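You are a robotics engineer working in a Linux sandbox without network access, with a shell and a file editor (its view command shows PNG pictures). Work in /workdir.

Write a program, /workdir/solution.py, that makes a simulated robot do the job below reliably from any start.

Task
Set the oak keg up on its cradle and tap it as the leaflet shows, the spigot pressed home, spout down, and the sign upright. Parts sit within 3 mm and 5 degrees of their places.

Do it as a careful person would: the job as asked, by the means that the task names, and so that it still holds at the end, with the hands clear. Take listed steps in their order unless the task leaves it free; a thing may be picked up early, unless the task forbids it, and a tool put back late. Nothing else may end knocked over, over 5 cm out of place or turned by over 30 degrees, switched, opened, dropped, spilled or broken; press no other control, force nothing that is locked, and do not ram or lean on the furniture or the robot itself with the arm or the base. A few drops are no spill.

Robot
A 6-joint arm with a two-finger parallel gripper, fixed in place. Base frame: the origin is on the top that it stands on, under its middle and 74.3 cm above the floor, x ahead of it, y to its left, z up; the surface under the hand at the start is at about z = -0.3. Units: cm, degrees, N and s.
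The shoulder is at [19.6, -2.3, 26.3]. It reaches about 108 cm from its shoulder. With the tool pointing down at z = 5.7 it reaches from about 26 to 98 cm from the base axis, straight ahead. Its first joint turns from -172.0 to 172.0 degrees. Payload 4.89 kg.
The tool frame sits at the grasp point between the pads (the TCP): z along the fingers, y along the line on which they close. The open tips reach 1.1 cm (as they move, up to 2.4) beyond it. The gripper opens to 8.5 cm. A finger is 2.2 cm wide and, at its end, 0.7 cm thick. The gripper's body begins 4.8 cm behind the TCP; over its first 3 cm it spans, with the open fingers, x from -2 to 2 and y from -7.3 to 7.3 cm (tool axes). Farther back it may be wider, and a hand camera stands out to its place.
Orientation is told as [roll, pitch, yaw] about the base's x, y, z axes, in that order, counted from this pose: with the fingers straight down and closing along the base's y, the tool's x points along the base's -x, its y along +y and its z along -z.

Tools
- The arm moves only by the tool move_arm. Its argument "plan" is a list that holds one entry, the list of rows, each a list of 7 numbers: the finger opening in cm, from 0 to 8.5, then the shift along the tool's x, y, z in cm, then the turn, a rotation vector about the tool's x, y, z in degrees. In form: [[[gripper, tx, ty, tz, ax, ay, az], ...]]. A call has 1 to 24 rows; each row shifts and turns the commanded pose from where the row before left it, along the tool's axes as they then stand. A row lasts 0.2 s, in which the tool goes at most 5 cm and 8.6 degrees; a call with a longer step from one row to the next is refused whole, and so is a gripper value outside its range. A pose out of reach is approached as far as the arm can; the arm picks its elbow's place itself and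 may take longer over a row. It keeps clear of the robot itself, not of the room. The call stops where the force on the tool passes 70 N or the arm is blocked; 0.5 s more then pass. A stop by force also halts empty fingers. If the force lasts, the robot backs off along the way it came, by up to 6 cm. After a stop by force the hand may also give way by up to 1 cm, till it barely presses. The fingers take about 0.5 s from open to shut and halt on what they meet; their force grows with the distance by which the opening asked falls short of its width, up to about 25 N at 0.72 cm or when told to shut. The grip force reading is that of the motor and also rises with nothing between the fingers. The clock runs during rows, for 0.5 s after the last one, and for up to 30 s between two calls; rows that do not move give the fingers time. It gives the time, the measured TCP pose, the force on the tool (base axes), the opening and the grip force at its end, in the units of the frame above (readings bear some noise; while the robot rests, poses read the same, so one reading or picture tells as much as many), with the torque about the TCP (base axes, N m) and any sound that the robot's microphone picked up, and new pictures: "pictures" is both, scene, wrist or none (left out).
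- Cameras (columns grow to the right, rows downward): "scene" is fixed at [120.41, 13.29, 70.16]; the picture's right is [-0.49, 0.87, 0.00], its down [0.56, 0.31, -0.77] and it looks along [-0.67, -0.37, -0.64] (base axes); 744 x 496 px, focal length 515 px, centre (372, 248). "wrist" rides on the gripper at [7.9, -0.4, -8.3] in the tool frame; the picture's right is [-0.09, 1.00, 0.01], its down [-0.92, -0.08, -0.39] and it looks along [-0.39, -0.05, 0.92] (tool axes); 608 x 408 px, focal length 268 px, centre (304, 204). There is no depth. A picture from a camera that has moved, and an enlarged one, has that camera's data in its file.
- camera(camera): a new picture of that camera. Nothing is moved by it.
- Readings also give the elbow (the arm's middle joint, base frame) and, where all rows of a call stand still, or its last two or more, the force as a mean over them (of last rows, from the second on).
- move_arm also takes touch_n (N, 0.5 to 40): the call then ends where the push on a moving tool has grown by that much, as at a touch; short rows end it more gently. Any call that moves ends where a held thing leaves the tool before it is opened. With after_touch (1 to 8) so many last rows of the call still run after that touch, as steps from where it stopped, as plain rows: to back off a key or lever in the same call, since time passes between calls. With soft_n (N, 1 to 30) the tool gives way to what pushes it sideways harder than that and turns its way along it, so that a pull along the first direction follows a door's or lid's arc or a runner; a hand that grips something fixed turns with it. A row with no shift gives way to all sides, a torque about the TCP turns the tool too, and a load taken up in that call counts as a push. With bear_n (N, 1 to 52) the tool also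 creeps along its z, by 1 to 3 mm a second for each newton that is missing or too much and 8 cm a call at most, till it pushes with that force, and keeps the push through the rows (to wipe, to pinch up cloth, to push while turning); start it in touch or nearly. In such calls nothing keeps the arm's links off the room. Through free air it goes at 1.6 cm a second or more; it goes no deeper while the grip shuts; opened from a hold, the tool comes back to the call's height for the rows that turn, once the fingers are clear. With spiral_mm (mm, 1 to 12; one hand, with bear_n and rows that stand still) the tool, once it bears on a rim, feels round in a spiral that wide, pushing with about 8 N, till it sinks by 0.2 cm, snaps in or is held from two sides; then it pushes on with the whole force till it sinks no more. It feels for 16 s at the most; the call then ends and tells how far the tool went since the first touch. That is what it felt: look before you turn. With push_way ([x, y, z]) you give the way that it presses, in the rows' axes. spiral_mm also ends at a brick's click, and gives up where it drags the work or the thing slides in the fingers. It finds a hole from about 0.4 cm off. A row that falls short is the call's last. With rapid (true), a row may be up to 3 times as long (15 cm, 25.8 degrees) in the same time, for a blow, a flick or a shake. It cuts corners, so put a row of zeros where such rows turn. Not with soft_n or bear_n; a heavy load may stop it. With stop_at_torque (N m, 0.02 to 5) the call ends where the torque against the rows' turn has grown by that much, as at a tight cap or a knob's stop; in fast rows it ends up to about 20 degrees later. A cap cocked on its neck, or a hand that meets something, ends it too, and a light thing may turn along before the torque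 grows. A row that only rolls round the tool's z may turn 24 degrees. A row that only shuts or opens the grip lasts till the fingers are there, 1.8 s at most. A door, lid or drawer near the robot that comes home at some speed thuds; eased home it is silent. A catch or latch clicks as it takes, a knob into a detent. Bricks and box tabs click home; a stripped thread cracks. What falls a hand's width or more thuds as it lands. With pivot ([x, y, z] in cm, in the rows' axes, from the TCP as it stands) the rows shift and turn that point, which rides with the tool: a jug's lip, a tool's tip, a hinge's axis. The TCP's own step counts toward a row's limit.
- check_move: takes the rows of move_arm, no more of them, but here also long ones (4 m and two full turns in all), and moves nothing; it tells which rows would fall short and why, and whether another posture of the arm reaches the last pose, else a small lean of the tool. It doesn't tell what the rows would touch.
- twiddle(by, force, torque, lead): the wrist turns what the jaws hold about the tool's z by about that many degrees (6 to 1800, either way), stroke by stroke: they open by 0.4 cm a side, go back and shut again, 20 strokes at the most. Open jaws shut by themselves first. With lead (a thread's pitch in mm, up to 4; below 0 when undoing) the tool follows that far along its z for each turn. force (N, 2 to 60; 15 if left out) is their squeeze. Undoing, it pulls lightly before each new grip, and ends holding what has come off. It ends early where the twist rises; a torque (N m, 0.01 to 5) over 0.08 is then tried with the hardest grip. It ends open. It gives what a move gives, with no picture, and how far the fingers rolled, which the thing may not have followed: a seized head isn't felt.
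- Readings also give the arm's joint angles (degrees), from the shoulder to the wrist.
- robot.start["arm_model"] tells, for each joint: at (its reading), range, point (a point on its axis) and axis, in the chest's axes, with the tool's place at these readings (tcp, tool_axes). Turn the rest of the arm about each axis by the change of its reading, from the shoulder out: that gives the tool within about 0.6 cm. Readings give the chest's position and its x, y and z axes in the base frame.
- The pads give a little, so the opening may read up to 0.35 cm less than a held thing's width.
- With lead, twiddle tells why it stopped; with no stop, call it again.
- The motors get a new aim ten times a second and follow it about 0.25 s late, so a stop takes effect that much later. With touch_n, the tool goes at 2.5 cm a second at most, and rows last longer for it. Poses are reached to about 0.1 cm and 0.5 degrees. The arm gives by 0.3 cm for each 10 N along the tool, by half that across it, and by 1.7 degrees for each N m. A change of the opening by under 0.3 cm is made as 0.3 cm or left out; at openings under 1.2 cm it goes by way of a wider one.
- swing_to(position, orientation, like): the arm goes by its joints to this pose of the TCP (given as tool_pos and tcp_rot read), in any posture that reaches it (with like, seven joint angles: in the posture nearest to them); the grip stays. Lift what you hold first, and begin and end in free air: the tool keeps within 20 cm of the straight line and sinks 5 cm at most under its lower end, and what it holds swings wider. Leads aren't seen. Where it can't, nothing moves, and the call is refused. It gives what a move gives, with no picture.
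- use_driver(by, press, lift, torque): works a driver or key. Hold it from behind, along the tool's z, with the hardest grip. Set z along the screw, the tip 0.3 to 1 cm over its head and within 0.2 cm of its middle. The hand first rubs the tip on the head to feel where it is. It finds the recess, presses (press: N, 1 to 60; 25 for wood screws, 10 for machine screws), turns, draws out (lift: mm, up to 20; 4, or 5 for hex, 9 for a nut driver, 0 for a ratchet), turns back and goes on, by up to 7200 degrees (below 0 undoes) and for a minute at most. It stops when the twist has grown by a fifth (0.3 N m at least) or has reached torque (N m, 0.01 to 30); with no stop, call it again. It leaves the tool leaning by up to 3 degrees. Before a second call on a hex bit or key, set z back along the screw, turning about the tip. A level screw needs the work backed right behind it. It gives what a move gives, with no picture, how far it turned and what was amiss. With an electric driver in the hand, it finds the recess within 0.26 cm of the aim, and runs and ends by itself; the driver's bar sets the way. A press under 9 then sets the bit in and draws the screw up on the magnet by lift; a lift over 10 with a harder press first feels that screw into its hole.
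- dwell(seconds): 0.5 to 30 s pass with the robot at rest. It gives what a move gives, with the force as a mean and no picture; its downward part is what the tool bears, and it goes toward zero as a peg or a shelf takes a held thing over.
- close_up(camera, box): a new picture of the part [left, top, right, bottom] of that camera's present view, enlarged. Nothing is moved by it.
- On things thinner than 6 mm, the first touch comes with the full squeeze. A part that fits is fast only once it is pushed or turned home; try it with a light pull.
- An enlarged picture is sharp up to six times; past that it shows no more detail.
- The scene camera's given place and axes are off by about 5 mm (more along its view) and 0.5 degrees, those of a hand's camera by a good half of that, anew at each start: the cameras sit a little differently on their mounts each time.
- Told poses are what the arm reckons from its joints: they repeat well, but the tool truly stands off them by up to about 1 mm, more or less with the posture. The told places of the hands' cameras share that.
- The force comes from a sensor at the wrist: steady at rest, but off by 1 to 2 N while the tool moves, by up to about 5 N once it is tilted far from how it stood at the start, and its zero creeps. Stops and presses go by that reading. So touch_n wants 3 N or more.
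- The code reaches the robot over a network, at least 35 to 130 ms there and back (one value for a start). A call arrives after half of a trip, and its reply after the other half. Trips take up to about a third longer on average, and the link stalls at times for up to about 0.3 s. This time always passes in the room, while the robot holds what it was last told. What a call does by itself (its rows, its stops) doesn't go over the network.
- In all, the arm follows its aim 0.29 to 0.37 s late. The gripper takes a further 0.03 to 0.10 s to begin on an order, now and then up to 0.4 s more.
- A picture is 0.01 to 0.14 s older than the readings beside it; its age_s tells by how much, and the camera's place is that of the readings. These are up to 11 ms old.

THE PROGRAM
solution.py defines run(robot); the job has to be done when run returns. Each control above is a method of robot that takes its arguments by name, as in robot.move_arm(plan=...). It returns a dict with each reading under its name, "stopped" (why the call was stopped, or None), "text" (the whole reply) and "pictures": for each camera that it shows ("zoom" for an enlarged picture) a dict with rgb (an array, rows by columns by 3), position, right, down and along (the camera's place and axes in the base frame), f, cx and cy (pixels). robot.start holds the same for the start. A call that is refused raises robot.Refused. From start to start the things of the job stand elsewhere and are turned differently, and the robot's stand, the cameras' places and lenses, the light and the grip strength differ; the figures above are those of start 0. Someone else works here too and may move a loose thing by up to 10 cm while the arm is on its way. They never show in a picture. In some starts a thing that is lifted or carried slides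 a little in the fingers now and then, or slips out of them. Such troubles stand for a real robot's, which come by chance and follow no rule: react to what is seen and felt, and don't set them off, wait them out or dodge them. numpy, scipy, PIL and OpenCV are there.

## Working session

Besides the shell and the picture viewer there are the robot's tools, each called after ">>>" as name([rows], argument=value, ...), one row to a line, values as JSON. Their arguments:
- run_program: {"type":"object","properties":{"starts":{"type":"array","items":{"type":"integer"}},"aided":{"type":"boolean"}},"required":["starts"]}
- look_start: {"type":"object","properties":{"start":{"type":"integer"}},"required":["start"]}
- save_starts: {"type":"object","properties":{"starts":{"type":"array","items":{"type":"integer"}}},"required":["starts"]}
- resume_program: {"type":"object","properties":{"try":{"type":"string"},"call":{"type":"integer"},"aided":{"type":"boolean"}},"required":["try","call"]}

Start 0 reads:
time_s: 0.0
tool_pos: [12.35, -42.31, 29.1]
tcp_rot: [-0.1, 0.0, 0.0]
wrist_force: [0.0, 0.0, 0.0]
torque: [0.0, 0.0, 0.0]
width: 8.52
finger_force: 0.1
joint angles: [-99.7, -7.5, 0.0, 120.3, 112.8, 90.0, -99.7]
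elbow: [7.59, 5.4, 68.4]
chest position: [-0.0, -0.01, 26.29]
chest axes: [[1.0, 0.0005, 0.0], [-0.0005, 1.0, 0.0], [0.0, 0.0, 1.0]]
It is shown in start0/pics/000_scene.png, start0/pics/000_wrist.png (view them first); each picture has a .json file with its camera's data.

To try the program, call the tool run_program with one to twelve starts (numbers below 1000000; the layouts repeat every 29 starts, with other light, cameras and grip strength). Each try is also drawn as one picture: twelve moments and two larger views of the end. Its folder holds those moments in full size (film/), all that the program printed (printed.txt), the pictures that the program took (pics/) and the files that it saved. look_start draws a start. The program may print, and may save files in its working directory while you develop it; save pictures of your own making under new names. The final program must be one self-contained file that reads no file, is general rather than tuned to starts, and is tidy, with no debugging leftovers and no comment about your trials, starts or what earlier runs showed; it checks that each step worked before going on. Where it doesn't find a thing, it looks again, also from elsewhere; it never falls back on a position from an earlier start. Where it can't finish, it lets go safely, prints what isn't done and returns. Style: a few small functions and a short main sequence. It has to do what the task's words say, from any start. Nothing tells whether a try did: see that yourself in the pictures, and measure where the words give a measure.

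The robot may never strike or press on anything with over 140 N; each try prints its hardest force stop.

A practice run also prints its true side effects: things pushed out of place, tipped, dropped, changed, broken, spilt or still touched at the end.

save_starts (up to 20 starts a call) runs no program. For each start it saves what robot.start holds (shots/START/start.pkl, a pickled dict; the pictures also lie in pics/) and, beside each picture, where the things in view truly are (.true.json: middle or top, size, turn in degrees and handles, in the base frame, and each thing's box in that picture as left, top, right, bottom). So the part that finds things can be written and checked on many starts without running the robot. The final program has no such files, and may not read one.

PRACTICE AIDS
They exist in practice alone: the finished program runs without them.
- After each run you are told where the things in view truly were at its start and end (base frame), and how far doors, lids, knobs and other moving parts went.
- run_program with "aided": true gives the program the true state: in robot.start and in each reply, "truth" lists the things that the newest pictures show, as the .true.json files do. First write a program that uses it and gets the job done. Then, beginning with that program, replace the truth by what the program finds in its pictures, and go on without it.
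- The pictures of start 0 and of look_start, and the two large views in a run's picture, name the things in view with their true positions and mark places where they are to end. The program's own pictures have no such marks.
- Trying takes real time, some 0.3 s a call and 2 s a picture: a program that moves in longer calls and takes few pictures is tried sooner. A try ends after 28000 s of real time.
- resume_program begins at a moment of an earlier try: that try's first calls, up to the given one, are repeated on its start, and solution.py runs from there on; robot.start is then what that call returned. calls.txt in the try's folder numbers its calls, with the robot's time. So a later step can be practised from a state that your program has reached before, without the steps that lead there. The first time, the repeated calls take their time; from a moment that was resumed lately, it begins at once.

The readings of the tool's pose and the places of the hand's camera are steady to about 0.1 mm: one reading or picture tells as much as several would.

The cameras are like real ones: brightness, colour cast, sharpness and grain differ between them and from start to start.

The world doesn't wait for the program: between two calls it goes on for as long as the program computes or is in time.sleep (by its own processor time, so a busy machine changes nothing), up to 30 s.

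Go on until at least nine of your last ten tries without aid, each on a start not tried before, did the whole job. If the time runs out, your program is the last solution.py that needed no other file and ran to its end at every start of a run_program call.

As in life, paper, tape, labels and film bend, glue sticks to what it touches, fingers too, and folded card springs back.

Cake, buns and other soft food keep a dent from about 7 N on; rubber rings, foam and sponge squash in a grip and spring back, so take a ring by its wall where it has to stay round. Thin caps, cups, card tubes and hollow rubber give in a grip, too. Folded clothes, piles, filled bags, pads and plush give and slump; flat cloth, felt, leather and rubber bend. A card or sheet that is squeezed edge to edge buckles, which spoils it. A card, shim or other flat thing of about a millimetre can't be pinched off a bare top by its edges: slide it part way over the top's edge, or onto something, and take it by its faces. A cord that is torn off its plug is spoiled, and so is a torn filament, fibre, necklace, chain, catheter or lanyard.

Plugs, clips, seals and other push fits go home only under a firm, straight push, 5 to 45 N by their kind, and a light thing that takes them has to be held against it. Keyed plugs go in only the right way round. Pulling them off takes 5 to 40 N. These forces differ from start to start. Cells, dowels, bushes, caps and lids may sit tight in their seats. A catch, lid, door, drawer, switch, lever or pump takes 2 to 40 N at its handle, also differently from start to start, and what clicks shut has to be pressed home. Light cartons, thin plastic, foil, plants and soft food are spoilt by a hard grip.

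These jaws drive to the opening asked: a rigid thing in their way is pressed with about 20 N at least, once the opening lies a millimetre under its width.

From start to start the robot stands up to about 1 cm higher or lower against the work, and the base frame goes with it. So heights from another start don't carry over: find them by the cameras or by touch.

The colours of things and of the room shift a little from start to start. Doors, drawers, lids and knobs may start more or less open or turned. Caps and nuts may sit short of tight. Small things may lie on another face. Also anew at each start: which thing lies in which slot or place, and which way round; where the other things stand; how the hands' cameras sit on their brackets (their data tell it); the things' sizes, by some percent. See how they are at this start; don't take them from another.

```bash
cd /workdir; ls -laR . | head -50; cat start0/pics/*.json; nproc; python3 -V
```

```text
.:
total 16
drwxr-xr-x  4 agent agent 4096 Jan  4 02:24 .
drwxr-xr-x 22 root  root  4096 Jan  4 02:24 ..
drwxr-xr-x  2 agent agent 4096 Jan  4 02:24 pics
drwxr-xr-x  3 agent agent 4096 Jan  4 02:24 start0

./pics:
total 8
drwxr-xr-x 2 agent agent 4096 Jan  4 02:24 .
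drwxr-xr-x 4 agent agent 4096 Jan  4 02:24 ..

./start0:
total 12
drwxr-xr-x 3 agent agent 4096 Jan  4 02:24 .
drwxr-xr-x 4 agent agent 4096 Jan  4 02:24 ..
drwxr-xr-x 2 agent agent 4096 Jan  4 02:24 pics

./start0/pics:
total 896
drwxr-xr-x 2 agent agent   4096 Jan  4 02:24 .
drwxr-xr-x 3 agent agent   4096 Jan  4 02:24 ..
-rw-r--r-- 1 agent agent    195 Jan  1  1970 000_scene.json
-rw-r--r-- 1 agent agent 512094 Jan  1  1970 000_scene.png
-rw-r--r-- 1 agent agent    195 Jan  1  1970 000_wrist.json
-rw-r--r-- 1 agent agent 381874 Jan  1  1970 000_wrist.png
{"position": [120.41, 13.29, 70.16], "right": [-0.4873, 0.8732, 0.0], "down": [0.559, 0.3119, -0.7682], "along": [-0.6709, -0.3744, -0.6402], "f": 515.4, "cx": 372.0, "cy": 248.0, "age_s": 0.122}{"position": [4.49, -42.81, 37.5], "right": [0.0899, 0.9959, -0.0142], "down": [0.9177, -0.0773, 0.3896], "along": [0.3869, -0.048, -0.9209], "f": 268.2, "cx": 304.0, "cy": 204.0, "age_s": 0.033}2
Python 3.13.15
```

View /workdir/start0/pics/000_scene.png

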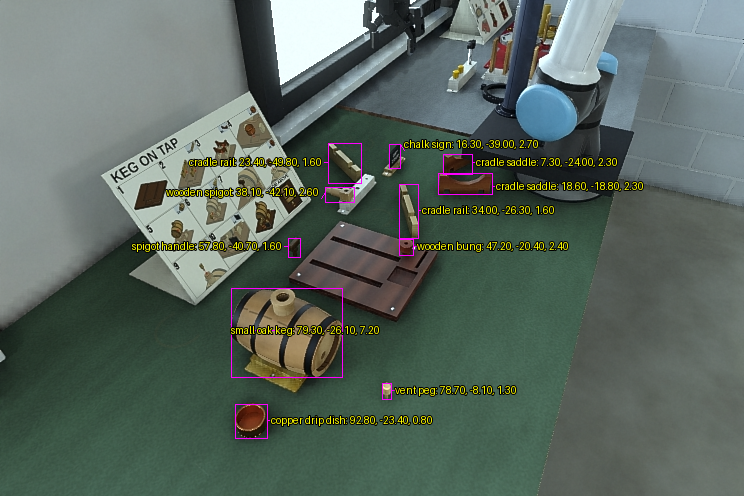

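View /workdir/start0/pics/000_wrist.png

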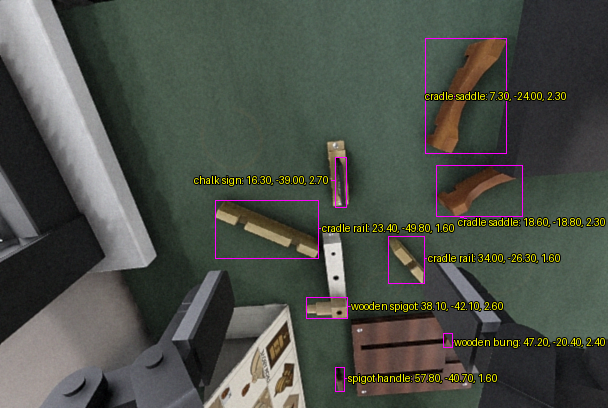

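>>> save_starts(starts=[0,1,2,3,4,5,6,7,8,9,10,11,12,13,14,15,16,17,18,19])

```text
shots/0: start.pkl, pics/000_scene.true.json, pics/000_wrist.true.json
shots/1: start.pkl, pics/000_scene.true.json, pics/000_wrist.true.json
shots/2: start.pkl, pics/000_scene.true.json, pics/000_wrist.true.json
shots/3: start.pkl, pics/000_scene.true.json, pics/000_wrist.true.json
shots/4: start.pkl, pics/000_scene.true.json, pics/000_wrist.true.json
shots/5: start.pkl, pics/000_scene.true.json, pics/000_wrist.true.json
shots/6: start.pkl, pics/000_scene.true.json, pics/000_wrist.true.json
shots/7: start.pkl, pics/000_scene.true.json, pics/000_wrist.true.json
shots/8: start.pkl, pics/000_scene.true.json, pics/000_wrist.true.json
shots/9: start.pkl, pics/000_scene.true.json, pics/000_wrist.true.json
shots/10: start.pkl, pics/000_scene.true.json, pics/000_wrist.true.json
shots/11: start.pkl, pics/000_scene.true.json, pics/000_wrist.true.json
shots/12: start.pkl, pics/000_scene.true.json, pics/000_wrist.true.json
shots/13: start.pkl, pics/000_scene.true.json, pics/000_wrist.true.json
shots/14: start.pkl, pics/000_scene.true.json, pics/000_wrist.true.json
shots/15: start.pkl, pics/000_scene.true.json, pics/000_wrist.true.json
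shots/16: start.pkl, pics/000_scene.true.json, pics/000_wrist.true.json
shots/17: start.pkl, pics/000_scene.true.json, pics/000_wrist.true.json
shots/18: start.pkl, pics/000_scene.true.json, pics/000_wrist.true.json
shots/19: start.pkl, pics/000_scene.true.json, pics/000_wrist.true.json
```

```bash
cd /workdir; cat > solution.py <<'E'
import numpy as np, pickle
from PIL import Image
def run(robot):
    s=robot.start
    print({k:(v if k!='pictures' else list(v)) for k,v in s.items()})
    for i,b in enumerate([[90,80,330,310],[100,150,224,233],[170,90,294,173],[130,200,254,283],[200,140,324,223],[160,230,284,313],[280,215,445,325],[225,280,390,390],[310,130,434,213],[400,130,524,213]]):
        r=robot.close_up(camera='scene',box=b)
        print(r['text'])
        print({k:(v if k!='rgb' else v.shape) for k,v in r['pictures']['zoom'].items()})
E
```

```text
(no output)
```

>>> run_program(starts=[0], aided=true)

```text
start 0: the program ran to its end; ended at 0 s after 10 calls; force stops 0; side effects: none; picture: runs/002_start0/film.png
truly, at the start (base frame, cm): cradle rail middle [23.4, -49.8, 1.6], turned 59.0 degrees; cradle saddle middle [18.6, -18.8, 2.3], turned -62.0 degrees; cradle rail middle [34.0, -26.3, 1.6], turned -143.0 degrees; cradle saddle middle [7.3, -24.0, 2.3], turned -20.0 degrees; small oak keg middle [79.3, -26.1, 7.2], turned -178.0 degrees; spigot handle middle [57.8, -40.7, 1.6], turned -175.0 degrees; wooden bung middle [47.2, -20.4, 2.4], turned 95.0 degrees; vent peg middle [78.7, -8.1, 1.3], turned -97.0 degrees; copper drip dish middle [92.8, -23.4, 0.8], turned 66.0 degrees; chalk sign middle [16.3, -39.0, 2.7], turned -178.0 degrees; wooden spigot middle [38.1, -42.1, 2.6], turned -178.0 degrees
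truly, at the end (base frame, cm): cradle rail middle [23.4, -49.8, 1.6], turned 59.0 degrees; cradle saddle middle [18.6, -18.8, 2.3], turned -62.0 degrees; cradle rail middle [34.0, -26.3, 1.6], turned -143.0 degrees; cradle saddle middle [7.3, -24.0, 2.3], turned -20.0 degrees; small oak keg middle [79.3, -26.1, 7.2], turned -178.0 degrees; spigot handle middle [57.8, -40.7, 1.6], turned -175.0 degrees; wooden bung middle [47.2, -20.4, 2.4], turned 95.0 degrees; vent peg middle [78.7, -8.1, 1.3], turned -97.0 degrees; copper drip dish middle [92.8, -23.4, 0.8], turned 66.0 degrees; chalk sign middle [16.3, -39.0, 2.7], turned -178.0 degrees; wooden spigot middle [38.1, -42.1, 2.6], turned -178.0 degrees
9.8, 'cx': 1626.9, 'cy': 585.6, 'age_s': 0.079, 'rgb': (496, 744, 3)}
5.98 times; it has an f, cx and cy of its own
{'position': array([120.41,  13.29,  70.16]), 'right': array([-0.4873,  0.8732,  0.    ]), 'down': array([ 0.559 ,  0.3119, -0.7682]), 'along': array([-0.6709, -0.3744, -0.6402]), 'f': 3079.8, 'cx': 1208.6, 'cy': 944.2, 'age_s': 0.129, 'rgb': (496, 744, 3)}
5.98 times; it has an f, cx and cy of its own
{'position': array([120.41,  13.29,  70.16]), 'right': array([-0.4873,  0.8732,  0.    ]), 'down': array([ 0.559 ,  0.3119, -0.7682]), 'along': array([-0.6709, -0.3744, -0.6402]), 'f': 3079.8, 'cx': 1447.7, 'cy': 286.8, 'age_s': 0.112, 'rgb': (496, 744, 3)}
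5.98 times; it has an f, cx and cy of its own
{'position': array([120.41,  13.29,  70.16]), 'right': array([-0.4873,  0.8732,  0.    ]), 'down': array([ 0.559 ,  0.3119, -0.7682]), 'along': array([-0.6709, -0.3744, -0.6402]), 'f': 3079.8, 'cx': 1029.3, 'cy': 645.4, 'age_s': 0.085, 'rgb': (496, 744, 3)}
5.98 times; it has an f, cx and cy of its own
{'position': array([120.41,  13.29,  70.16]), 'right': array([-0.4873,  0.8732,  0.    ]), 'down': array([ 0.559 ,  0.3119, -0.7682]), 'along': array([-0.6709, -0.3744, -0.6402]), 'f': 3079.8, 'cx': 1268.4, 'cy': 107.6, 'age_s': 0.068, 'rgb': (496, 744, 3)}
4.51 times; it has an f, cx and cy of its own
{'position': array([120.41,  13.29,  70.16]), 'right': array([-0.4873,  0.8732,  0.    ]), 'down': array([ 0.559 ,  0.3119, -0.7682]), 'along': array([-0.6709, -0.3744, -0.6402]), 'f': 2323.9, 'cx': 414.8, 'cy': 148.8, 'age_s': 0.118, 'rgb': (496, 744, 3)}
4.51 times; it has an f, cx and cy of its own
{'position': array([120.41,  13.29,  70.16]), 'right': array([-0.4873,  0.8732,  0.    ]), 'down': array([ 0.559 ,  0.3119, -0.7682]), 'along': array([-0.6709, -0.3744, -0.6402]), 'f': 2323.9, 'cx': 662.8, 'cy': -144.3, 'age_s': 0.092, 'rgb': (496, 744, 3)}
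5.98 times; it has an f, cx and cy of its own
{'position': array([120.41,  13.29,  70.16]), 'right': array([-0.4873,  0.8732,  0.    ]), 'down': array([ 0.559 ,  0.3119, -0.7682]), 'along': array([-0.6709, -0.3744, -0.6402]), 'f': 3079.8, 'cx': 372.0, 'cy': 705.2, 'age_s': 0.075, 'rgb': (496, 744, 3)}
5.98 times; it has an f, cx and cy of its own
{'position': array([120.41,  13.29,  70.16]), 'right': array([-0.4873,  0.8732,  0.    ]), 'down': array([ 0.559 ,  0.3119, -0.7682]), 'along': array([-0.6709, -0.3744, -0.6402]), 'f': 3079.8, 'cx': -165.8, 'cy': 705.2, 'age_s': 0.125, 'rgb': (496, 744, 3)}
```

```bash
cd /workdir; ls -R runs/002_start0; head -c 9000 runs/002_start0/printed.txt; echo; cat shots/0/pics/000_scene.true.json
```

```text
runs/002_start0:
calls.txt
film
film.png
pics
printed.txt
solution.py

runs/002_start0/film:
00_0s.png
01_0s.png
02_0s.png
03_0s.png
04_0s.png
05_0s.png
06_0s.png
07_0s.png
08_0s.png
09_0s.png
10_0s.png
11_0s.png

runs/002_start0/pics:
000_scene.json
000_scene.png
000_wrist.json
000_wrist.png
001_zoom.json
001_zoom.png
002_zoom.json
002_zoom.png
003_zoom.json
003_zoom.png
004_zoom.json
004_zoom.png
005_zoom.json
005_zoom.png
006_zoom.json
006_zoom.png
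007_zoom.json
007_zoom.png
008_zoom.json
008_zoom.png
009_zoom.json
009_zoom.png
010_zoom.json
010_zoom.png
{'stopped': None, 'text': 'time_s: 0.0\ntool_pos: [12.35, -42.31, 29.1]\ntcp_rot: [-0.1, 0.0, 0.0]\nwrist_force: [0.0, 0.0, 0.0]\ntorque: [0.0, 0.0, 0.0]\nwidth: 8.52\nfinger_force: 0.1\njoint angles: [-99.7, -7.5, 0.0, 120.3, 112.8, 90.0, -99.7]\nelbow: [7.59, 5.4, 68.4]\nchest position: [-0.0, -0.01, 26.29]\nchest axes: [[1.0, 0.0005, 0.0], [-0.0005, 1.0, 0.0], [0.0, 0.0, 1.0]]', 'time_s': 0.0, 'tool_pos': [12.35, -42.31, 29.1], 'tcp_rot': [-0.1, 0.0, 0.0], 'wrist_force': [0.0, 0.0, 0.0], 'torque': [0.0, 0.0, 0.0], 'width': 8.52, 'finger_force': 0.1, 'joint angles': [-99.7, -7.5, 0.0, 120.3, 112.8, 90.0, -99.7], 'elbow': [7.59, 5.4, 68.4], 'chest position': [-0.0, -0.01, 26.29], 'chest axes': [[1.0, 0.0005, 0.0], [-0.0005, 1.0, 0.0], [0.0, 0.0, 1.0]], 'truth': [{'name': 'cradle rail', 'centre': [23.4, -49.8, 1.6], 'size': [15.8, 1.3, 3.7], 'yaw': 59.0, 'tilt': 0, 'foot_top_z': [-0.3, 3.4]}, {'name': 'cradle saddle', 'centre': [18.6, -18.8, 2.3], 'size': [12.2, 1.3, 5.1], 'yaw': -62.0, 'tilt': 0, 'foot_top_z': [-0.3, 4.8]}, {'name': 'cradle rail', 'centre': [34.0, -26.3, 1.6], 'size': [15.8, 1.3, 3.7], 'yaw': -143.0, 'tilt': 0, 'foot_top_z': [-0.3, 3.4]}, {'name': 'cradle saddle', 'centre': [7.3, -24.0, 2.3], 'size': [12.2, 1.3, 5.1], 'yaw': -20.0, 'tilt': 0, 'foot_top_z': [-0.3, 4.8]}, {'name': 'small oak keg', 'centre': [79.3, -26.1, 7.2], 'size': [11.0, 13.5, 15.3], 'yaw': -178.0, 'tilt': 92, 'foot_top_z': [0.3, 14.2]}, {'name': 'spigot handle', 'centre': [57.8, -40.7, 1.6], 'size': [3.2, 1.5, 3.8], 'yaw': -175.0, 'tilt': 0, 'foot_top_z': [-0.3, 3.5]}, {'name': 'wooden bung', 'centre': [47.2, -20.4, 2.4], 'size': [2.8, 2.8, 2.4], 'yaw': 95.0, 'tilt': 0, 'foot_top_z':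 [1.2, 3.6]}, {'name': 'vent peg', 'centre': [78.7, -8.1, 1.3], 'size': [1.3, 1.3, 3.2], 'yaw': -97.0, 'tilt': 0, 'foot_top_z': [-0.3, 2.9]}, {'name': 'copper drip dish', 'centre': [92.8, -23.4, 0.8], 'size': [4.4, 4.4, 2.2], 'yaw': 66.0, 'tilt': 0, 'foot_top_z': [-0.3, 2.0]}, {'name': 'chalk sign', 'centre': [16.3, -39.0, 2.7], 'size': [5.6, 0.6, 5.1], 'yaw': -178.0, 'tilt': 0, 'foot_top_z': [0.1, 5.2]}, {'name': 'wooden spigot', 'centre': [38.1, -42.1, 2.6], 'size': [2.2, 3.7, 6.6], 'yaw': -178.0, 'tilt': 87, 'foot_top_z': [0.6, 4.7]}], 'pictures': ['scene', 'wrist'], 'arm_model': {'at': [-99.74, -7.54, 0.0, 120.26, 112.82, 89.99, -99.72], 'range': [[-170.0, 170.0], [-95.0, 112.0], [0.0, 0.0], [2.0, 164.0], [-66.0, 273.0], [-170.0, 170.0], [-175.0, 175.0]], 'point': [[6.0, 0.0, 0.0], [19.6, -2.33, 0.0], [19.6, -2.33, 0.0], [7.63, 5.38, 42.14], [1.52, -30.26, 26.99], [14.03, -32.41, 26.99], [12.34, -42.28, 17.01]], 'axis': [[0.0, 0.0, 1.0], [0.9856, -0.1692, 0.0], [0.0, 0.0, 0.0], [0.9856, -0.1692, 0.0], [-0.9856, 0.1692, 0.0], [0.1692, 0.9856, -0.0017], [-0.0002, -0.0017, -1.0]], 'slides': [False, False, False, False, False, False, False], 'tcp': [12.34, -42.31, 2.81], 'tool_axes': [[-1.0, 0.0004, 0.0002], [0.0004, 1.0, -0.0017], [-0.0002, -0.0017, -1.0]]}}
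2.16 times; it has an f, cx and cy of its own
{'position': array([120.41,  13.29,  70.16]), 'right': array([-0.4873,  0.8732,  0.    ]), 'down': array([ 0.559 ,  0.3119, -0.7682]), 'along': array([-0.6709, -0.3744, -0.6402]), 'f': 1111.4, 'cx': 721.4, 'cy': 362.3, 'age_s': 0.095, 'rgb': (496, 744, 3)}
5.98 times; it has an f, cx and cy of its own
{'position': array([120.41,  13.29,  70.16]), 'right': array([-0.4873,  0.8732,  0.    ]), 'down': array([ 0.559 ,  0.3119, -0.7682]), 'along': array([-0.6709, -0.3744, -0.6402]), 'f': 3079.8, 'cx': 1626.9, 'cy': 585.6, 'age_s': 0.079, 'rgb': (496, 744, 3)}
5.98 times; it has an f, cx and cy of its own
{'position': array([120.41,  13.29,  70.16]), 'right': array([-0.4873,  0.8732,  0.    ]), 'down': array([ 0.559 ,  0.3119, -0.7682]), 'along': array([-0.6709, -0.3744, -0.6402]), 'f': 3079.8, 'cx': 1208.6, 'cy': 944.2, 'age_s': 0.129, 'rgb': (496, 744, 3)}
5.98 times; it has an f, cx and cy of its own
{'position': array([120.41,  13.29,  70.16]), 'right': array([-0.4873,  0.8732,  0.    ]), 'down': array([ 0.559 ,  0.3119, -0.7682]), 'along': array([-0.6709, -0.3744, -0.6402]), 'f': 3079.8, 'cx': 1447.7, 'cy': 286.8, 'age_s': 0.112, 'rgb': (496, 744, 3)}
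5.98 times; it has an f, cx and cy of its own
{'position': array([120.41,  13.29,  70.16]), 'right': array([-0.4873,  0.8732,  0.    ]), 'down': array([ 0.559 ,  0.3119, -0.7682]), 'along': array([-0.6709, -0.3744, -0.6402]), 'f': 3079.8, 'cx': 1029.3, 'cy': 645.4, 'age_s': 0.085, 'rgb': (496, 744, 3)}
5.98 times; it has an f, cx and cy of its own
{'position': array([120.41,  13.29,  70.16]), 'right': array([-0.4873,  0.8732,  0.    ]), 'down': array([ 0.559 ,  0.3119, -0.7682]), 'along': array([-0.6709, -0.3744, -0.6402]), 'f': 3079.8, 'cx': 1268.4, 'cy': 107.6, 'age_s': 0.068, 'rgb': (496, 744, 3)}
4.51 times; it has an f, cx and cy of its own
{'position': array([120.41,  13.29,  70.16]), 'right': array([-0.4873,  0.8732,  0.    ]), 'down': array([ 0.559 ,  0.3119, -0.7682]), 'along': array([-0.6709, -0.3744, -0.6402]), 'f': 2323.9, 'cx': 414.8, 'cy': 148.8, 'age_s': 0.118, 'rgb': (496, 744, 3)}
4.51 times; it has an f, cx and cy of its own
{'position': array([120.41,  13.29,  70.16]), 'right': array([-0.4873,  0.8732,  0.    ]), 'down': array([ 0.559 ,  0.3119, -0.7682]), 'along': array([-0.6709, -0.3744, -0.6402]), 'f': 2323.9, 'cx': 662.8, 'cy': -144.3, 'age_s': 0.092, 'rgb': (496, 744, 3)}
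5.98 times; it has an f, cx and cy of its own
{'position': array([120.41,  13.29,  70.16]), 'right': array([-0.4873,  0.8732,  0.    ]), 'down': array([ 0.559 ,  0.3119, -0.7682]), 'along': array([-0.6709, -0.3744, -0.6402]), 'f': 3079.8, 'cx': 372.0, 'cy': 705.2, 'age_s': 0.075, 'rgb': (496, 744, 3)}
5.98 times; it has an f, cx and cy of its own
{'position': array([120.41,  13.29,  70.16]), 'right': array([-0.4873,  0.8732,  0.    ]), 'down': array([ 0.559 ,  0.3119, -0.7682]), 'along': array([-0.6709, -0.3744, -0.6402]), 'f': 3079.8, 'cx': -165.8, 'cy': 705.2, 'age_s': 0.125, 'rgb': (496, 744, 3)}

{"time_s": 0.0, "things": [{"name": "cradle rail", "centre": [23.4, -49.8, 1.6], "size": [15.8, 1.3, 3.7], "yaw": 59.0, "tilt": 0, "foot_top_z": [-0.3, 3.4], "box": [328, 143, 361, 183]}, {"name": "cradle saddle", "centre": [18.6, -18.8, 2.3], "size": [12.2, 1.3, 5.1], "yaw": -62.0, "tilt": 0, "foot_top_z": [-0.3, 4.8], "box": [438, 173, 492, 194]}, {"name": "cradle rail", "centre": [34.0, -26.3, 1.6], "size": [15.8, 1.3, 3.7], "yaw": -143.0, "tilt": 0, "foot_top_z": [-0.3, 3.4], "box": [399, 184, 418, 238]}, {"name": "cradle saddle", "centre": [7.3, -24.0, 2.3], "size": [12.2, 1.3, 5.1], "yaw": -20.0, "tilt": 0, "foot_top_z": [-0.3, 4.8], "box": [443, 154, 472, 174]}, {"name": "small oak keg", "centre": [79.3, -26.1, 7.2], "size": [11.0, 13.5, 15.3], "yaw": -178.0, "tilt": 92, "foot_top_z": [0.3, 14.2], "box": [231, 288, 342, 377]}, {"name": "spigot handle", "centre": [57.8, -40.7, 1.6], "size": [3.2, 1.5, 3.8], "yaw": -175.0, "tilt": 0, "foot_top_z": [-0.3, 3.5], "box": [288, 238, 300, 257]}, {"name": "wooden bung", "centre": [47.2, -20.4, 2.4], "size": [2.8, 2.8, 2.4], "yaw": 95.0, "tilt": 0, "foot_top_z": [1.2, 3.6], "box": [399, 239, 413, 255]}, {"name": "vent peg", "centre":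 [78.7, -8.1, 1.3], "size": [1.3, 1.3, 3.2], "yaw": -97.0, "tilt": 0, "foot_top_z": [-0.3, 2.9], "box": [382, 383, 391, 399]}, {"name": "copper drip dish", "centre": [92.8, -23.4, 0.8], "size": [4.4, 4.4, 2.2], "yaw": 66.0, "tilt": 0, "foot_top_z": [-0.3, 2.0], "box": [235, 404, 267, 438]}, {"name": "chalk sign", "centre": [16.3, -39.0, 2.7], "size": [5.6, 0.6, 5.1], "yaw": -178.0, "tilt": 0, "foot_top_z": [0.1, 5.2], "box": [389, 144, 400, 168]}, {"name": "wooden spigot", "centre": [38.1, -42.1, 2.6], "size": [2.2, 3.7, 6.6], "yaw": -178.0, "tilt": 87, "foot_top_z": [0.6, 4.7], "box": [325, 187, 354, 202]}]}
```

View /workdir/runs/002_start0/film.png

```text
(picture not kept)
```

View /workdir/runs/002_start0/pics/001_zoom.png

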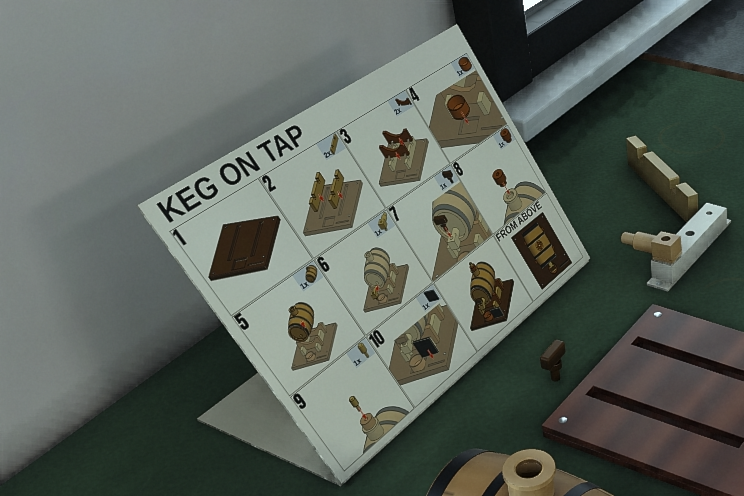

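```bash
cd /workdir; mkdir -p dev tmp; cat > dev/mont.py <<'E'
import sys
from PIL import Image
def mont(files,out,cols=2,scale=1.0):
    ims=[Image.open(f).convert('RGB') for f in files]
    ims=[i.resize((int(i.width*scale),int(i.height*scale)),Image.LANCZOS) for i in ims]
    w=max(i.width for i in ims);h=max(i.height for i in ims)
    rows=(len(ims)+cols-1)//cols
    M=Image.new('RGB',(w*cols,h*rows))
    for k,i in enumerate(ims): M.paste(i,((k%cols)*w,(k//cols)*h))
    M.save(out)
if __name__=='__main__':
    mont(sys.argv[4:],sys.argv[1],int(sys.argv[2]),float(sys.argv[3]))
E
cd runs/002_start0/pics; python3 /workdir/dev/mont.py /workdir/tmp/a.png 2 1 00[2-5]_zoom.png;  python3 /workdir/dev/mont.py /workdir/tmp/b.png 2 1 00[7-9]_zoom.png 010_zoom.png
```

```text
(no output)
```

View /workdir/tmp/a.png

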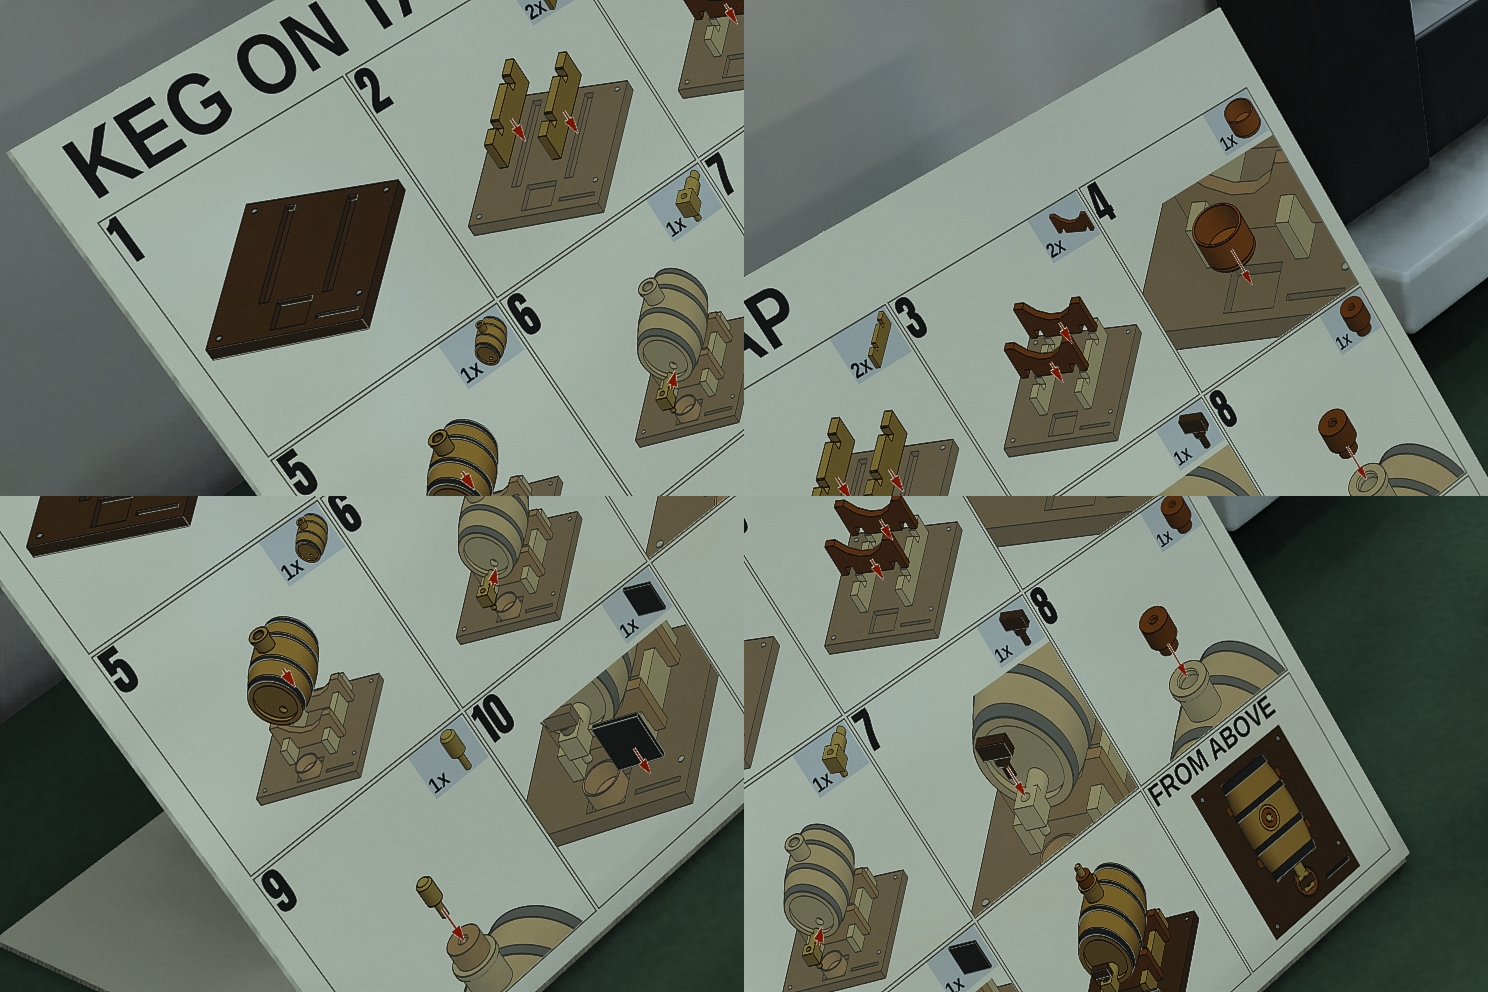

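View /workdir/tmp/b.png

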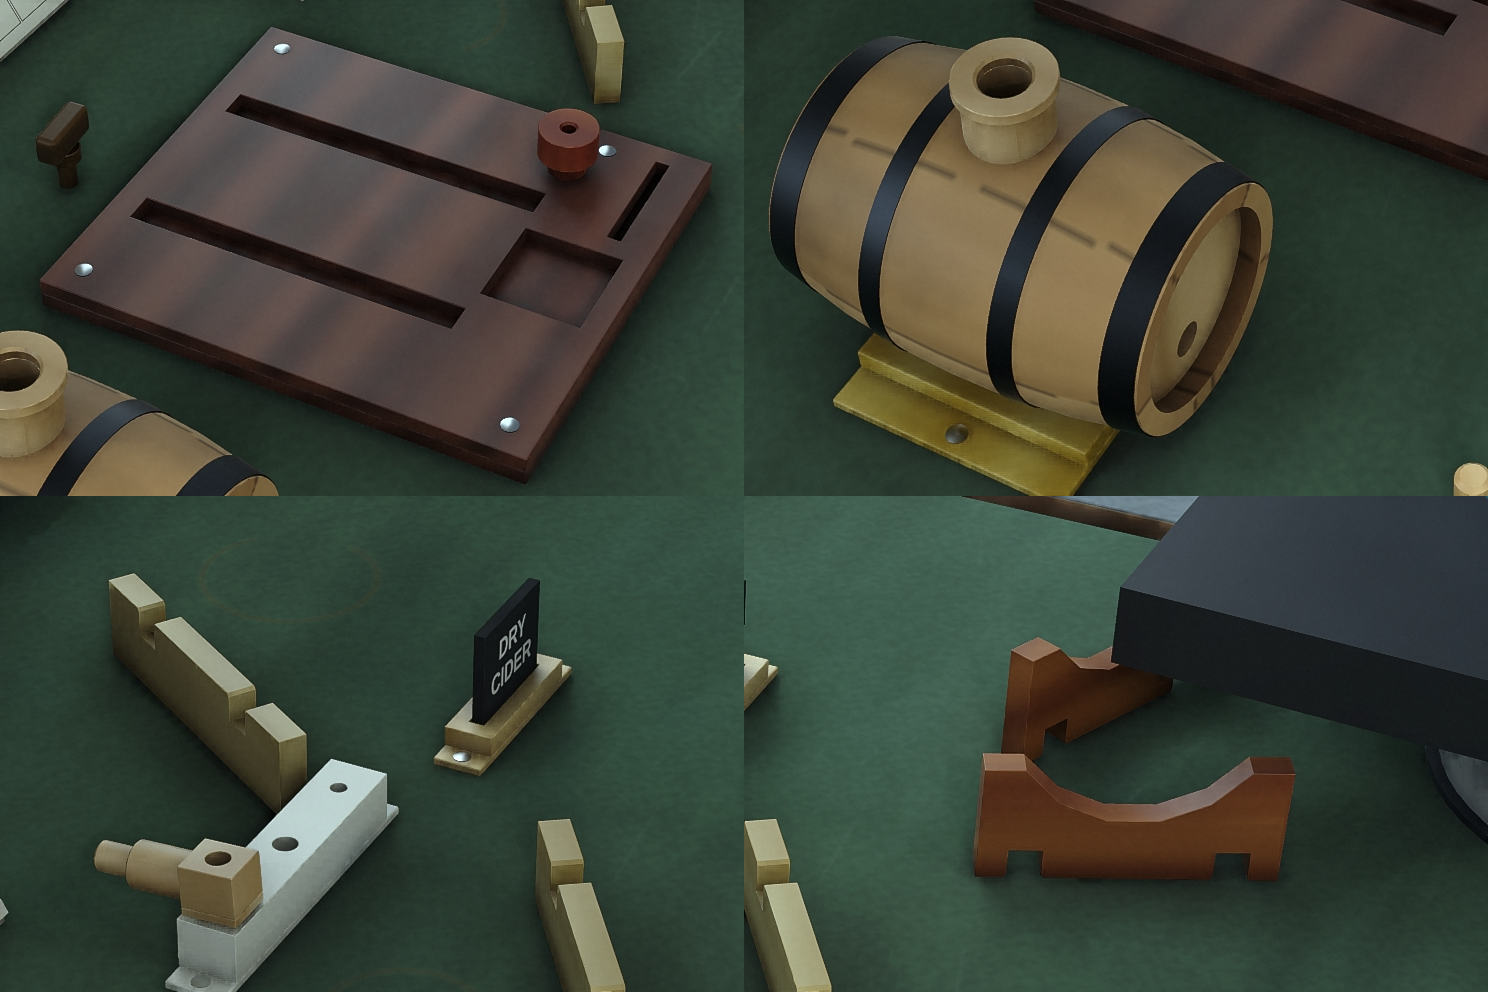

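```bash
cd /workdir; ls shots/1 shots/1/pics; python3 dev/mont.py tmp/a.png 3 0.8 shots/{1,2,3,4,5,6,7,8,9}/pics/000_scene.png; python3 dev/mont.py tmp/b.png 3 0.8 shots/{10,11,12,13,14,15,16,17,18}/pics/000_scene.png
python3 - <<'E'
import json,pickle
for s in range(20):
    st=pickle.load(open(f'shots/{s}/start.pkl','rb'))
    T=json.load(open(f'shots/{s}/pics/000_scene.true.json'))['things']
    print(s,st['tool_pos'],st['tcp_rot'],st['pictures']['scene']['position'],st['pictures']['scene']['f'],st['pictures']['wrist']['f'])
    print('   '+'; '.join(f"{t['name'].split()[-1]} {t['centre']} {t['yaw']:.0f}/{t['tilt']}" for t in T))
E
```

```text
shots/1:
pics
start.pkl

shots/1/pics:
000_scene.json
000_scene.png
000_scene.true.json
000_wrist.json
000_wrist.png
000_wrist.true.json
0 [12.35, -42.31, 29.1] [-0.1, 0.0, 0.0] [120.41  13.29  70.16] 515.4 268.2
   rail [23.4, -49.8, 1.6] 59/0; saddle [18.6, -18.8, 2.3] -62/0; rail [34.0, -26.3, 1.6] -143/0; saddle [7.3, -24.0, 2.3] -20/0; keg [79.3, -26.1, 7.2] -178/92; handle [57.8, -40.7, 1.6] -175/0; bung [47.2, -20.4, 2.4] 95/0; peg [78.7, -8.1, 1.3] -97/0; dish [92.8, -23.4, 0.8] 66/0; sign [16.3, -39.0, 2.7] -178/0; spigot [38.1, -42.1, 2.6] -178/87
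1 [34.8, -36.32, 32.83] [0.0, 0.0, 0.1] [  16.24 -129.41   73.4 ] 515.6 271.2
   rail [32.8, -59.1, 1.1] -2/0; saddle [27.9, -82.6, 1.9] -115/0; rail [34.7, -67.5, 1.1] 4/0; saddle [34.4, -92.0, 1.9] 79/0; keg [34.0, -18.2, 7.1] -87/92; handle [49.7, -37.9, 1.2] -83/0; bung [49.8, 2.4, 0.4] -115/0; peg [22.0, -61.5, 0.8] 169/0; dish [40.4, -6.2, 0.3] 33/0; sign [47.1, -81.2, 2.3] -87/0; spigot [50.3, -59.1, 2.3] -87/87; leaflet [65.9, -33.1, 11.5] -79/0
2 [58.71, -13.73, 33.68] [0.0, 0.0, 0.0] [ 69.57 -80.72  93.35] 619.2 260.9
   rail [55.0, -42.7, 1.0] -128/0; saddle [72.7, -32.3, 1.7] 9/0; rail [93.8, -21.7, 1.0] 74/0; saddle [90.9, -44.2, 1.7] 155/0; keg [41.0, 2.9, 6.8] -46/92; handle [83.0, -31.1, 1.0] -2/0; bung [42.1, -12.2, 0.3] -32/0; peg [57.6, -31.7, 0.7] 10/0; dish [37.0, 20.7, 0.2] 115/0; sign [92.4, -35.7, 2.1] -46/0; spigot [80.2, -17.1, 2.1] -46/87; leaflet [78.6, 8.2, 11.4] -47/0
3 [39.5, 35.67, 31.25] [0.0, 0.0, 0.0] [-45.84 120.17 115.38] 681.4 294.0
   rail [7.5, 54.0, 1.6] -96/0; saddle [13.2, 20.4, 2.3] 71/0; rail [50.9, 12.6, 1.6] 124/0; saddle [23.5, -3.0, 2.3] 136/0; keg [21.7, 71.4, 7.3] -83/92; handle [26.3, 11.6, 1.6] 61/0; bung [37.3, 96.2, 0.9] -30/0; peg [31.5, 34.3, 1.3] 126/0; dish [5.0, 66.3, 0.8] 128/0; sign [39.0, 9.5, 2.7] -83/0; spigot [40.6, 31.4, 2.7] -83/87; leaflet [55.8, 43.6, 12.6] -74/0
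4 [44.38, -36.95, 26.03] [-0.1, 0.0, 0.0] [96.98 37.32 96.09] 588.3 274.0
   rail [40.2, 2.6, 1.3] 84/0; saddle [27.4, -29.1, 2.0] -179/0; rail [32.7, -45.9, 1.3] -3/0; saddle [31.6, -13.5, 2.0] -175/0; keg [78.0, -16.6, 7.0] -173/92; handle [48.5, -17.0, 2.1] 70/0; bung [103.6, -20.1, 0.7] 76/0; peg [39.8, -21.7, 1.0] -76/0; dish [90.7, -27.7, 0.6] -51/0; sign [16.2, -34.5, 2.4] -173/0; spigot [38.2, -35.9, 2.4] -173/87; leaflet [65.2, -47.2, 11.7] -169/0
5 [33.11, -41.77, 32.39] [0.0, 0.0, 0.0] [117.05  -0.28  90.55] 435.5 317.8
   rail [63.0, -9.6, 1.1] -125/0; saddle [54.9, -58.7, 1.9] 86/0; rail [52.8, -27.7, 1.1] 134/0; saddle [30.0, -26.8, 1.9] -4/0; keg [105.2, -25.5, 7.0] -178/92; handle [44.8, -41.6, 1.2] 90/0; bung [88.1, -4.3, 0.5] -31/0; peg [67.7, -36.9, 0.9] 44/0; dish [100.1, -37.7, 0.4] 26/0; sign [42.1, -37.9, 2.3] -178/0; spigot [64.0, -41.3, 2.2] -178/87
6 [57.04, 2.7, 27.1] [0.0, 0.0, 0.0] [ 9.98 60.87 80.41] 553.3 286.1
   rail [28.8, -29.6, 1.5] 176/0; saddle [31.0, -35.0, 2.2] 5/0; rail [25.7, -42.9, 1.5] 21/0; saddle [31.2, -60.7, 2.2] -72/0; keg [33.3, 9.9, 7.2] -89/92; handle [44.3, -53.5, 2.0] -83/0; bung [41.9, 30.7, 0.8] -157/0; peg [49.8, -44.6, 1.2] 150/0; dish [25.0, 29.1, 0.7] -110/0; sign [37.7, -21.1, 3.7] -175/0; spigot [48.2, -31.7, 2.6] -89/87; leaflet [63.6, -11.8, 12.0] -95/0
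7 [61.84, -1.18, 33.48] [0.0, 0.0, 0.0] [126.02 -16.62  64.95] 628.3 255.7
   rail [29.4, -33.0, 1.2] -10/0; saddle [52.7, -13.6, 1.8] -161/0; rail [32.2, -13.6, 1.2] -169/0; saddle [20.1, -59.2, 1.8] 159/0; keg [74.1, -36.0, 6.8] 175/92; handle [26.1, -53.6, 1.2] 57/0; bung [60.1, -47.6, 0.5] 97/0; peg [6.5, -35.7, 0.9] 52/0; dish [75.5, -17.3, 0.4] -75/0; sign [10.0, -40.3, 2.2] 175/0; spigot [31.1, -46.4, 2.2] 175/87
8 [47.66, -2.04, 33.04] [-0.1, -0.1, -0.1] [  11.98 -126.72   89.75] 681.4 315.1
   rail [65.5, -40.8, 1.8] -115/0; saddle [39.8, -29.4, 2.5] -71/0; rail [19.5, -32.5, 1.8] 18/0; saddle [29.4, -48.5, 2.5] 135/0; keg [31.4, 16.8, 7.7] -84/92; handle [53.9, -33.2, 1.8] -35/0; peg [46.8, -51.8, 1.5] -96/0; dish [45.1, 7.0, 1.0] 93/0; sign [48.1, -45.3, 2.9] -84/0; spigot [50.1, -23.1, 2.9] -84/87; leaflet [63.3, -4.5, 12.7] -78/0
9 [60.41, -8.11, 33.78] [0.1, 0.1, 0.1] [ 82.59 -69.89  92.66] 541.3 292.9
   rail [76.8, -25.1, 1.2] -114/0; saddle [49.2, -25.7, 1.9] -6/0; rail [85.2, -43.9, 1.2] -36/0; saddle [100.1, -19.1, 1.9] 147/0; keg [38.9, 7.6, 6.8] -43/92; handle [58.9, 6.8, 1.2] -30/0; bung [29.3, 24.4, 0.5] -24/0; peg [65.0, -37.5, 0.9] -42/0; dish [40.9, -6.1, 0.4] -47/0; sign [92.4, -28.2, 2.3] -43/0; spigot [79.3, -10.4, 2.3] -43/87; leaflet [76.9, 12.8, 12.1] -43/0
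10 [44.63, 29.23, 31.58] [0.0, 0.0, 0.1] [ 80.58 -94.49  73.55] 590.8 304.1
   rail [98.5, -7.7, 1.6] 5/0; saddle [61.8, -39.4, 2.3] 91/0; rail [78.0, -35.7, 1.6] -34/0; saddle [106.0, -25.1, 2.3] 66/0; keg [40.2, 7.9, 7.3] -41/92; handle [87.1, -10.2, 1.6] 39/0; bung [30.0, 17.9, 0.9] -124/0; peg [68.4, 2.3, 1.3] -78/0; dish [38.0, -13.0, 0.8] -98/0; sign [95.0, -25.7, 2.7] -41/0; spigot [81.2, -8.4, 2.7] -41/87; leaflet [74.1, 19.2, 12.5] -46/0
11 [36.57, -46.36, 34.75] [0.0, 0.0, 0.0] [ -44.61 -116.82  114.01] 681.4 275.0
   rail [10.9, -68.2, 2.0] -73/0; saddle [14.5, -88.8, 2.7] -67/0; rail [23.2, -79.1, 2.0] -81/0; saddle [35.8, -83.1, 2.7] 171/0; keg [30.0, -25.1, 7.9] -94/92; handle [46.6, -79.1, 2.0] 176/0; bung [43.6, -14.8, 1.3] -43/0; peg [31.0, -93.3, 1.7] 26/0; dish [52.8, -15.3, 1.2] -139/0; sign [35.7, -89.1, 3.1] -94/0; spigot [41.5, -67.6, 3.1] -94/87; leaflet [54.5, -42.7, 12.4] -99/0
12 [58.07, 14.76, 29.14] [-0.1, 0.0, -0.1] [141.56  30.53  92.7 ] 681.4 275.0
   rail [32.4, -10.9, 1.6] -94/0; saddle [6.1, -32.4, 2.3] -167/0; rail [9.0, -52.2, 1.6] -164/0; saddle [24.4, -54.6, 2.3] 76/0; keg [73.5, -31.9, 7.6] 179/92; handle [22.9, -21.9, 1.6] -112/0; bung [72.5, -9.9, 0.9] -67/0; peg [20.9, -33.6, 1.3] -76/0; dish [81.7, -21.3, 0.8] -34/0; sign [9.8, -40.6, 2.7] 179/0; spigot [31.6, -45.4, 2.7] 179/87
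13 [39.96, -18.94, 28.19] [-0.1, 0.1, 0.0] [75.2  61.92 93.94] 498.8 315.0
   rail [33.8, -39.5, 1.1] -135/0; saddle [23.9, -21.5, 1.8] -155/0; rail [59.9, -6.2, 1.1] -130/0; saddle [31.7, -8.3, 1.8] -12/0; keg [68.0, 18.2, 6.8] -141/92; handle [20.9, -3.3, 1.2] 30/0; bung [81.2, 13.6, 0.5] -160/0; peg [12.8, -24.4, 0.9] -76/0; dish [80.4, 32.1, 0.4] 94/0; sign [25.2, -29.8, 2.2] -141/0; spigot [44.6, -19.4, 2.2] -141/87; leaflet [67.6, -19.7, 12.5] -143/0
14 [59.48, 1.94, 23.18] [0.1, 0.0, 0.0] [127.81   6.31  74.96] 503.1 258.1
   rail [39.4, -14.3, 1.1] -105/0; saddle [30.7, -7.0, 1.8] -158/0; rail [23.8, -49.5, 1.1] 61/0; saddle [15.4, -26.1, 1.8] 3/0; keg [78.0, -22.6, 7.0] 178/92; handle [36.0, -27.2, 1.1] 97/0; bung [65.8, -31.4, 0.4] 124/0; peg [30.1, -37.4, 0.8] 31/0; dish [101.4, -30.6, 0.3] -97/0; sign [14.1, -30.7, 2.2] 178/0; spigot [35.9, -35.7, 2.2] 178/87
15 [38.3, -49.35, 33.28] [-0.1, 0.0, 0.0] [147.19  29.55  87.5 ] 681.4 299.6
   rail [62.1, -24.7, 1.8] 94/0; saddle [15.6, -35.6, 2.6] -95/0; rail [28.1, -20.3, 1.8] -104/0; saddle [1.3, -31.3, 2.6] -102/0; keg [72.6, -37.0, 7.9] 176/92; handle [14.6, -47.9, 1.9] 44/0; bung [69.8, -21.3, 1.1] 10/0; peg [42.1, -46.4, 1.5] -87/0; dish [90.7, -47.8, 1.0] 86/0; sign [8.5, -42.5, 3.0] 176/0; spigot [30.1, -48.4, 3.0] 176/87; leaflet [64.3, -62.6, 13.0] 173/0
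16 [42.88, -10.23, 27.24] [-0.1, 0.0, 0.0] [ 55.84 104.43  69.86] 569.1 278.8
   rail [35.7, 12.4, 1.0] 63/0; saddle [46.3, 0.1, 1.7] -176/0; rail [24.3, -23.1, 1.0] 51/0; saddle [46.3, -34.2, 1.7] 155/0; keg [75.0, 32.5, 6.7] -134/92; handle [42.4, -21.5, 1.1] 103/0; bung [99.9, 45.2, 0.3] -115/0; peg [61.7, 1.0, 0.7] 86/0; dish [85.5, 44.0, 0.2] 126/0; sign [37.8, -19.9, 2.1] -134/0; spigot [56.0, -7.3, 2.1] -134/87; leaflet [77.8, -4.9, 12.0] -133/0
17 [52.78, -30.92, 28.41] [0.0, 0.0, 0.0] [ -28.79 -111.28   85.28] 617.5 303.5
   rail [24.5, -86.8, 1.7] -84/0; saddle [29.6, -75.6, 2.4] -102/0; rail [2.4, -61.1, 1.7] -15/0; saddle [49.1, -87.8, 2.4] 62/0; keg [30.0, -26.5, 7.4] -95/92; handle [27.4, -97.5, 1.7] -116/0; bung [10.8, -47.5, 1.0] 111/0; peg [24.0, -72.9, 1.4] 134/0; dish [42.3, -17.7, 0.9] -64/0; sign [34.8, -90.7, 2.8] -95/0; spigot [40.7, -69.4, 2.8] -95/87; leaflet [60.0, -54.8, 12.6] -104/0
18 [17.65, -55.24, 26.98] [0.0, 0.0, -0.1] [105.83  18.04  78.18] 553.0 266.1
   rail [16.5, -61.9, 1.8] -157/0; saddle [36.6, -18.2, 2.5] 160/0; rail [23.6, -36.4, 1.8] 97/0; saddle [12.5, -31.0, 2.5] -12/0; keg [68.6, -40.8, 7.7] 174/92; handle [-2.4, -30.3, 1.9] 109/0; bung [60.4, -29.2, 1.1] 168/0; peg [16.8, -19.7, 1.5] -114/0; dish [83.2, -21.6, 1.0] -54/0; sign [4.4, -44.1, 2.9] 174/0; spigot [25.7, -50.7, 2.9] 174/87; leaflet [55.3, -62.9, 12.4] 176/0
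19 [44.66, -11.77, 25.56] [0.0, 0.0, 0.0] [96.89  7.4  90.11] 535.5 306.0
   rail [28.6, -33.4, 1.8] -100/0; saddle [6.2, -56.3, 2.5] 16/0; rail [25.1, -26.9, 1.8] -111/0; saddle [22.2, -59.3, 2.5] -79/0; keg [73.0, -35.4, 7.5] 176/92; handle [9.7, -32.9, 1.9] -148/0; bung [73.4, -50.4, 1.2] -108/0; peg [34.4, -18.4, 1.5] 39/0; dish [84.0, -25.3, 1.1] 100/0; sign [8.9, -41.1, 2.9] 176/0; spigot [30.2, -46.7, 2.9] 176/87
```

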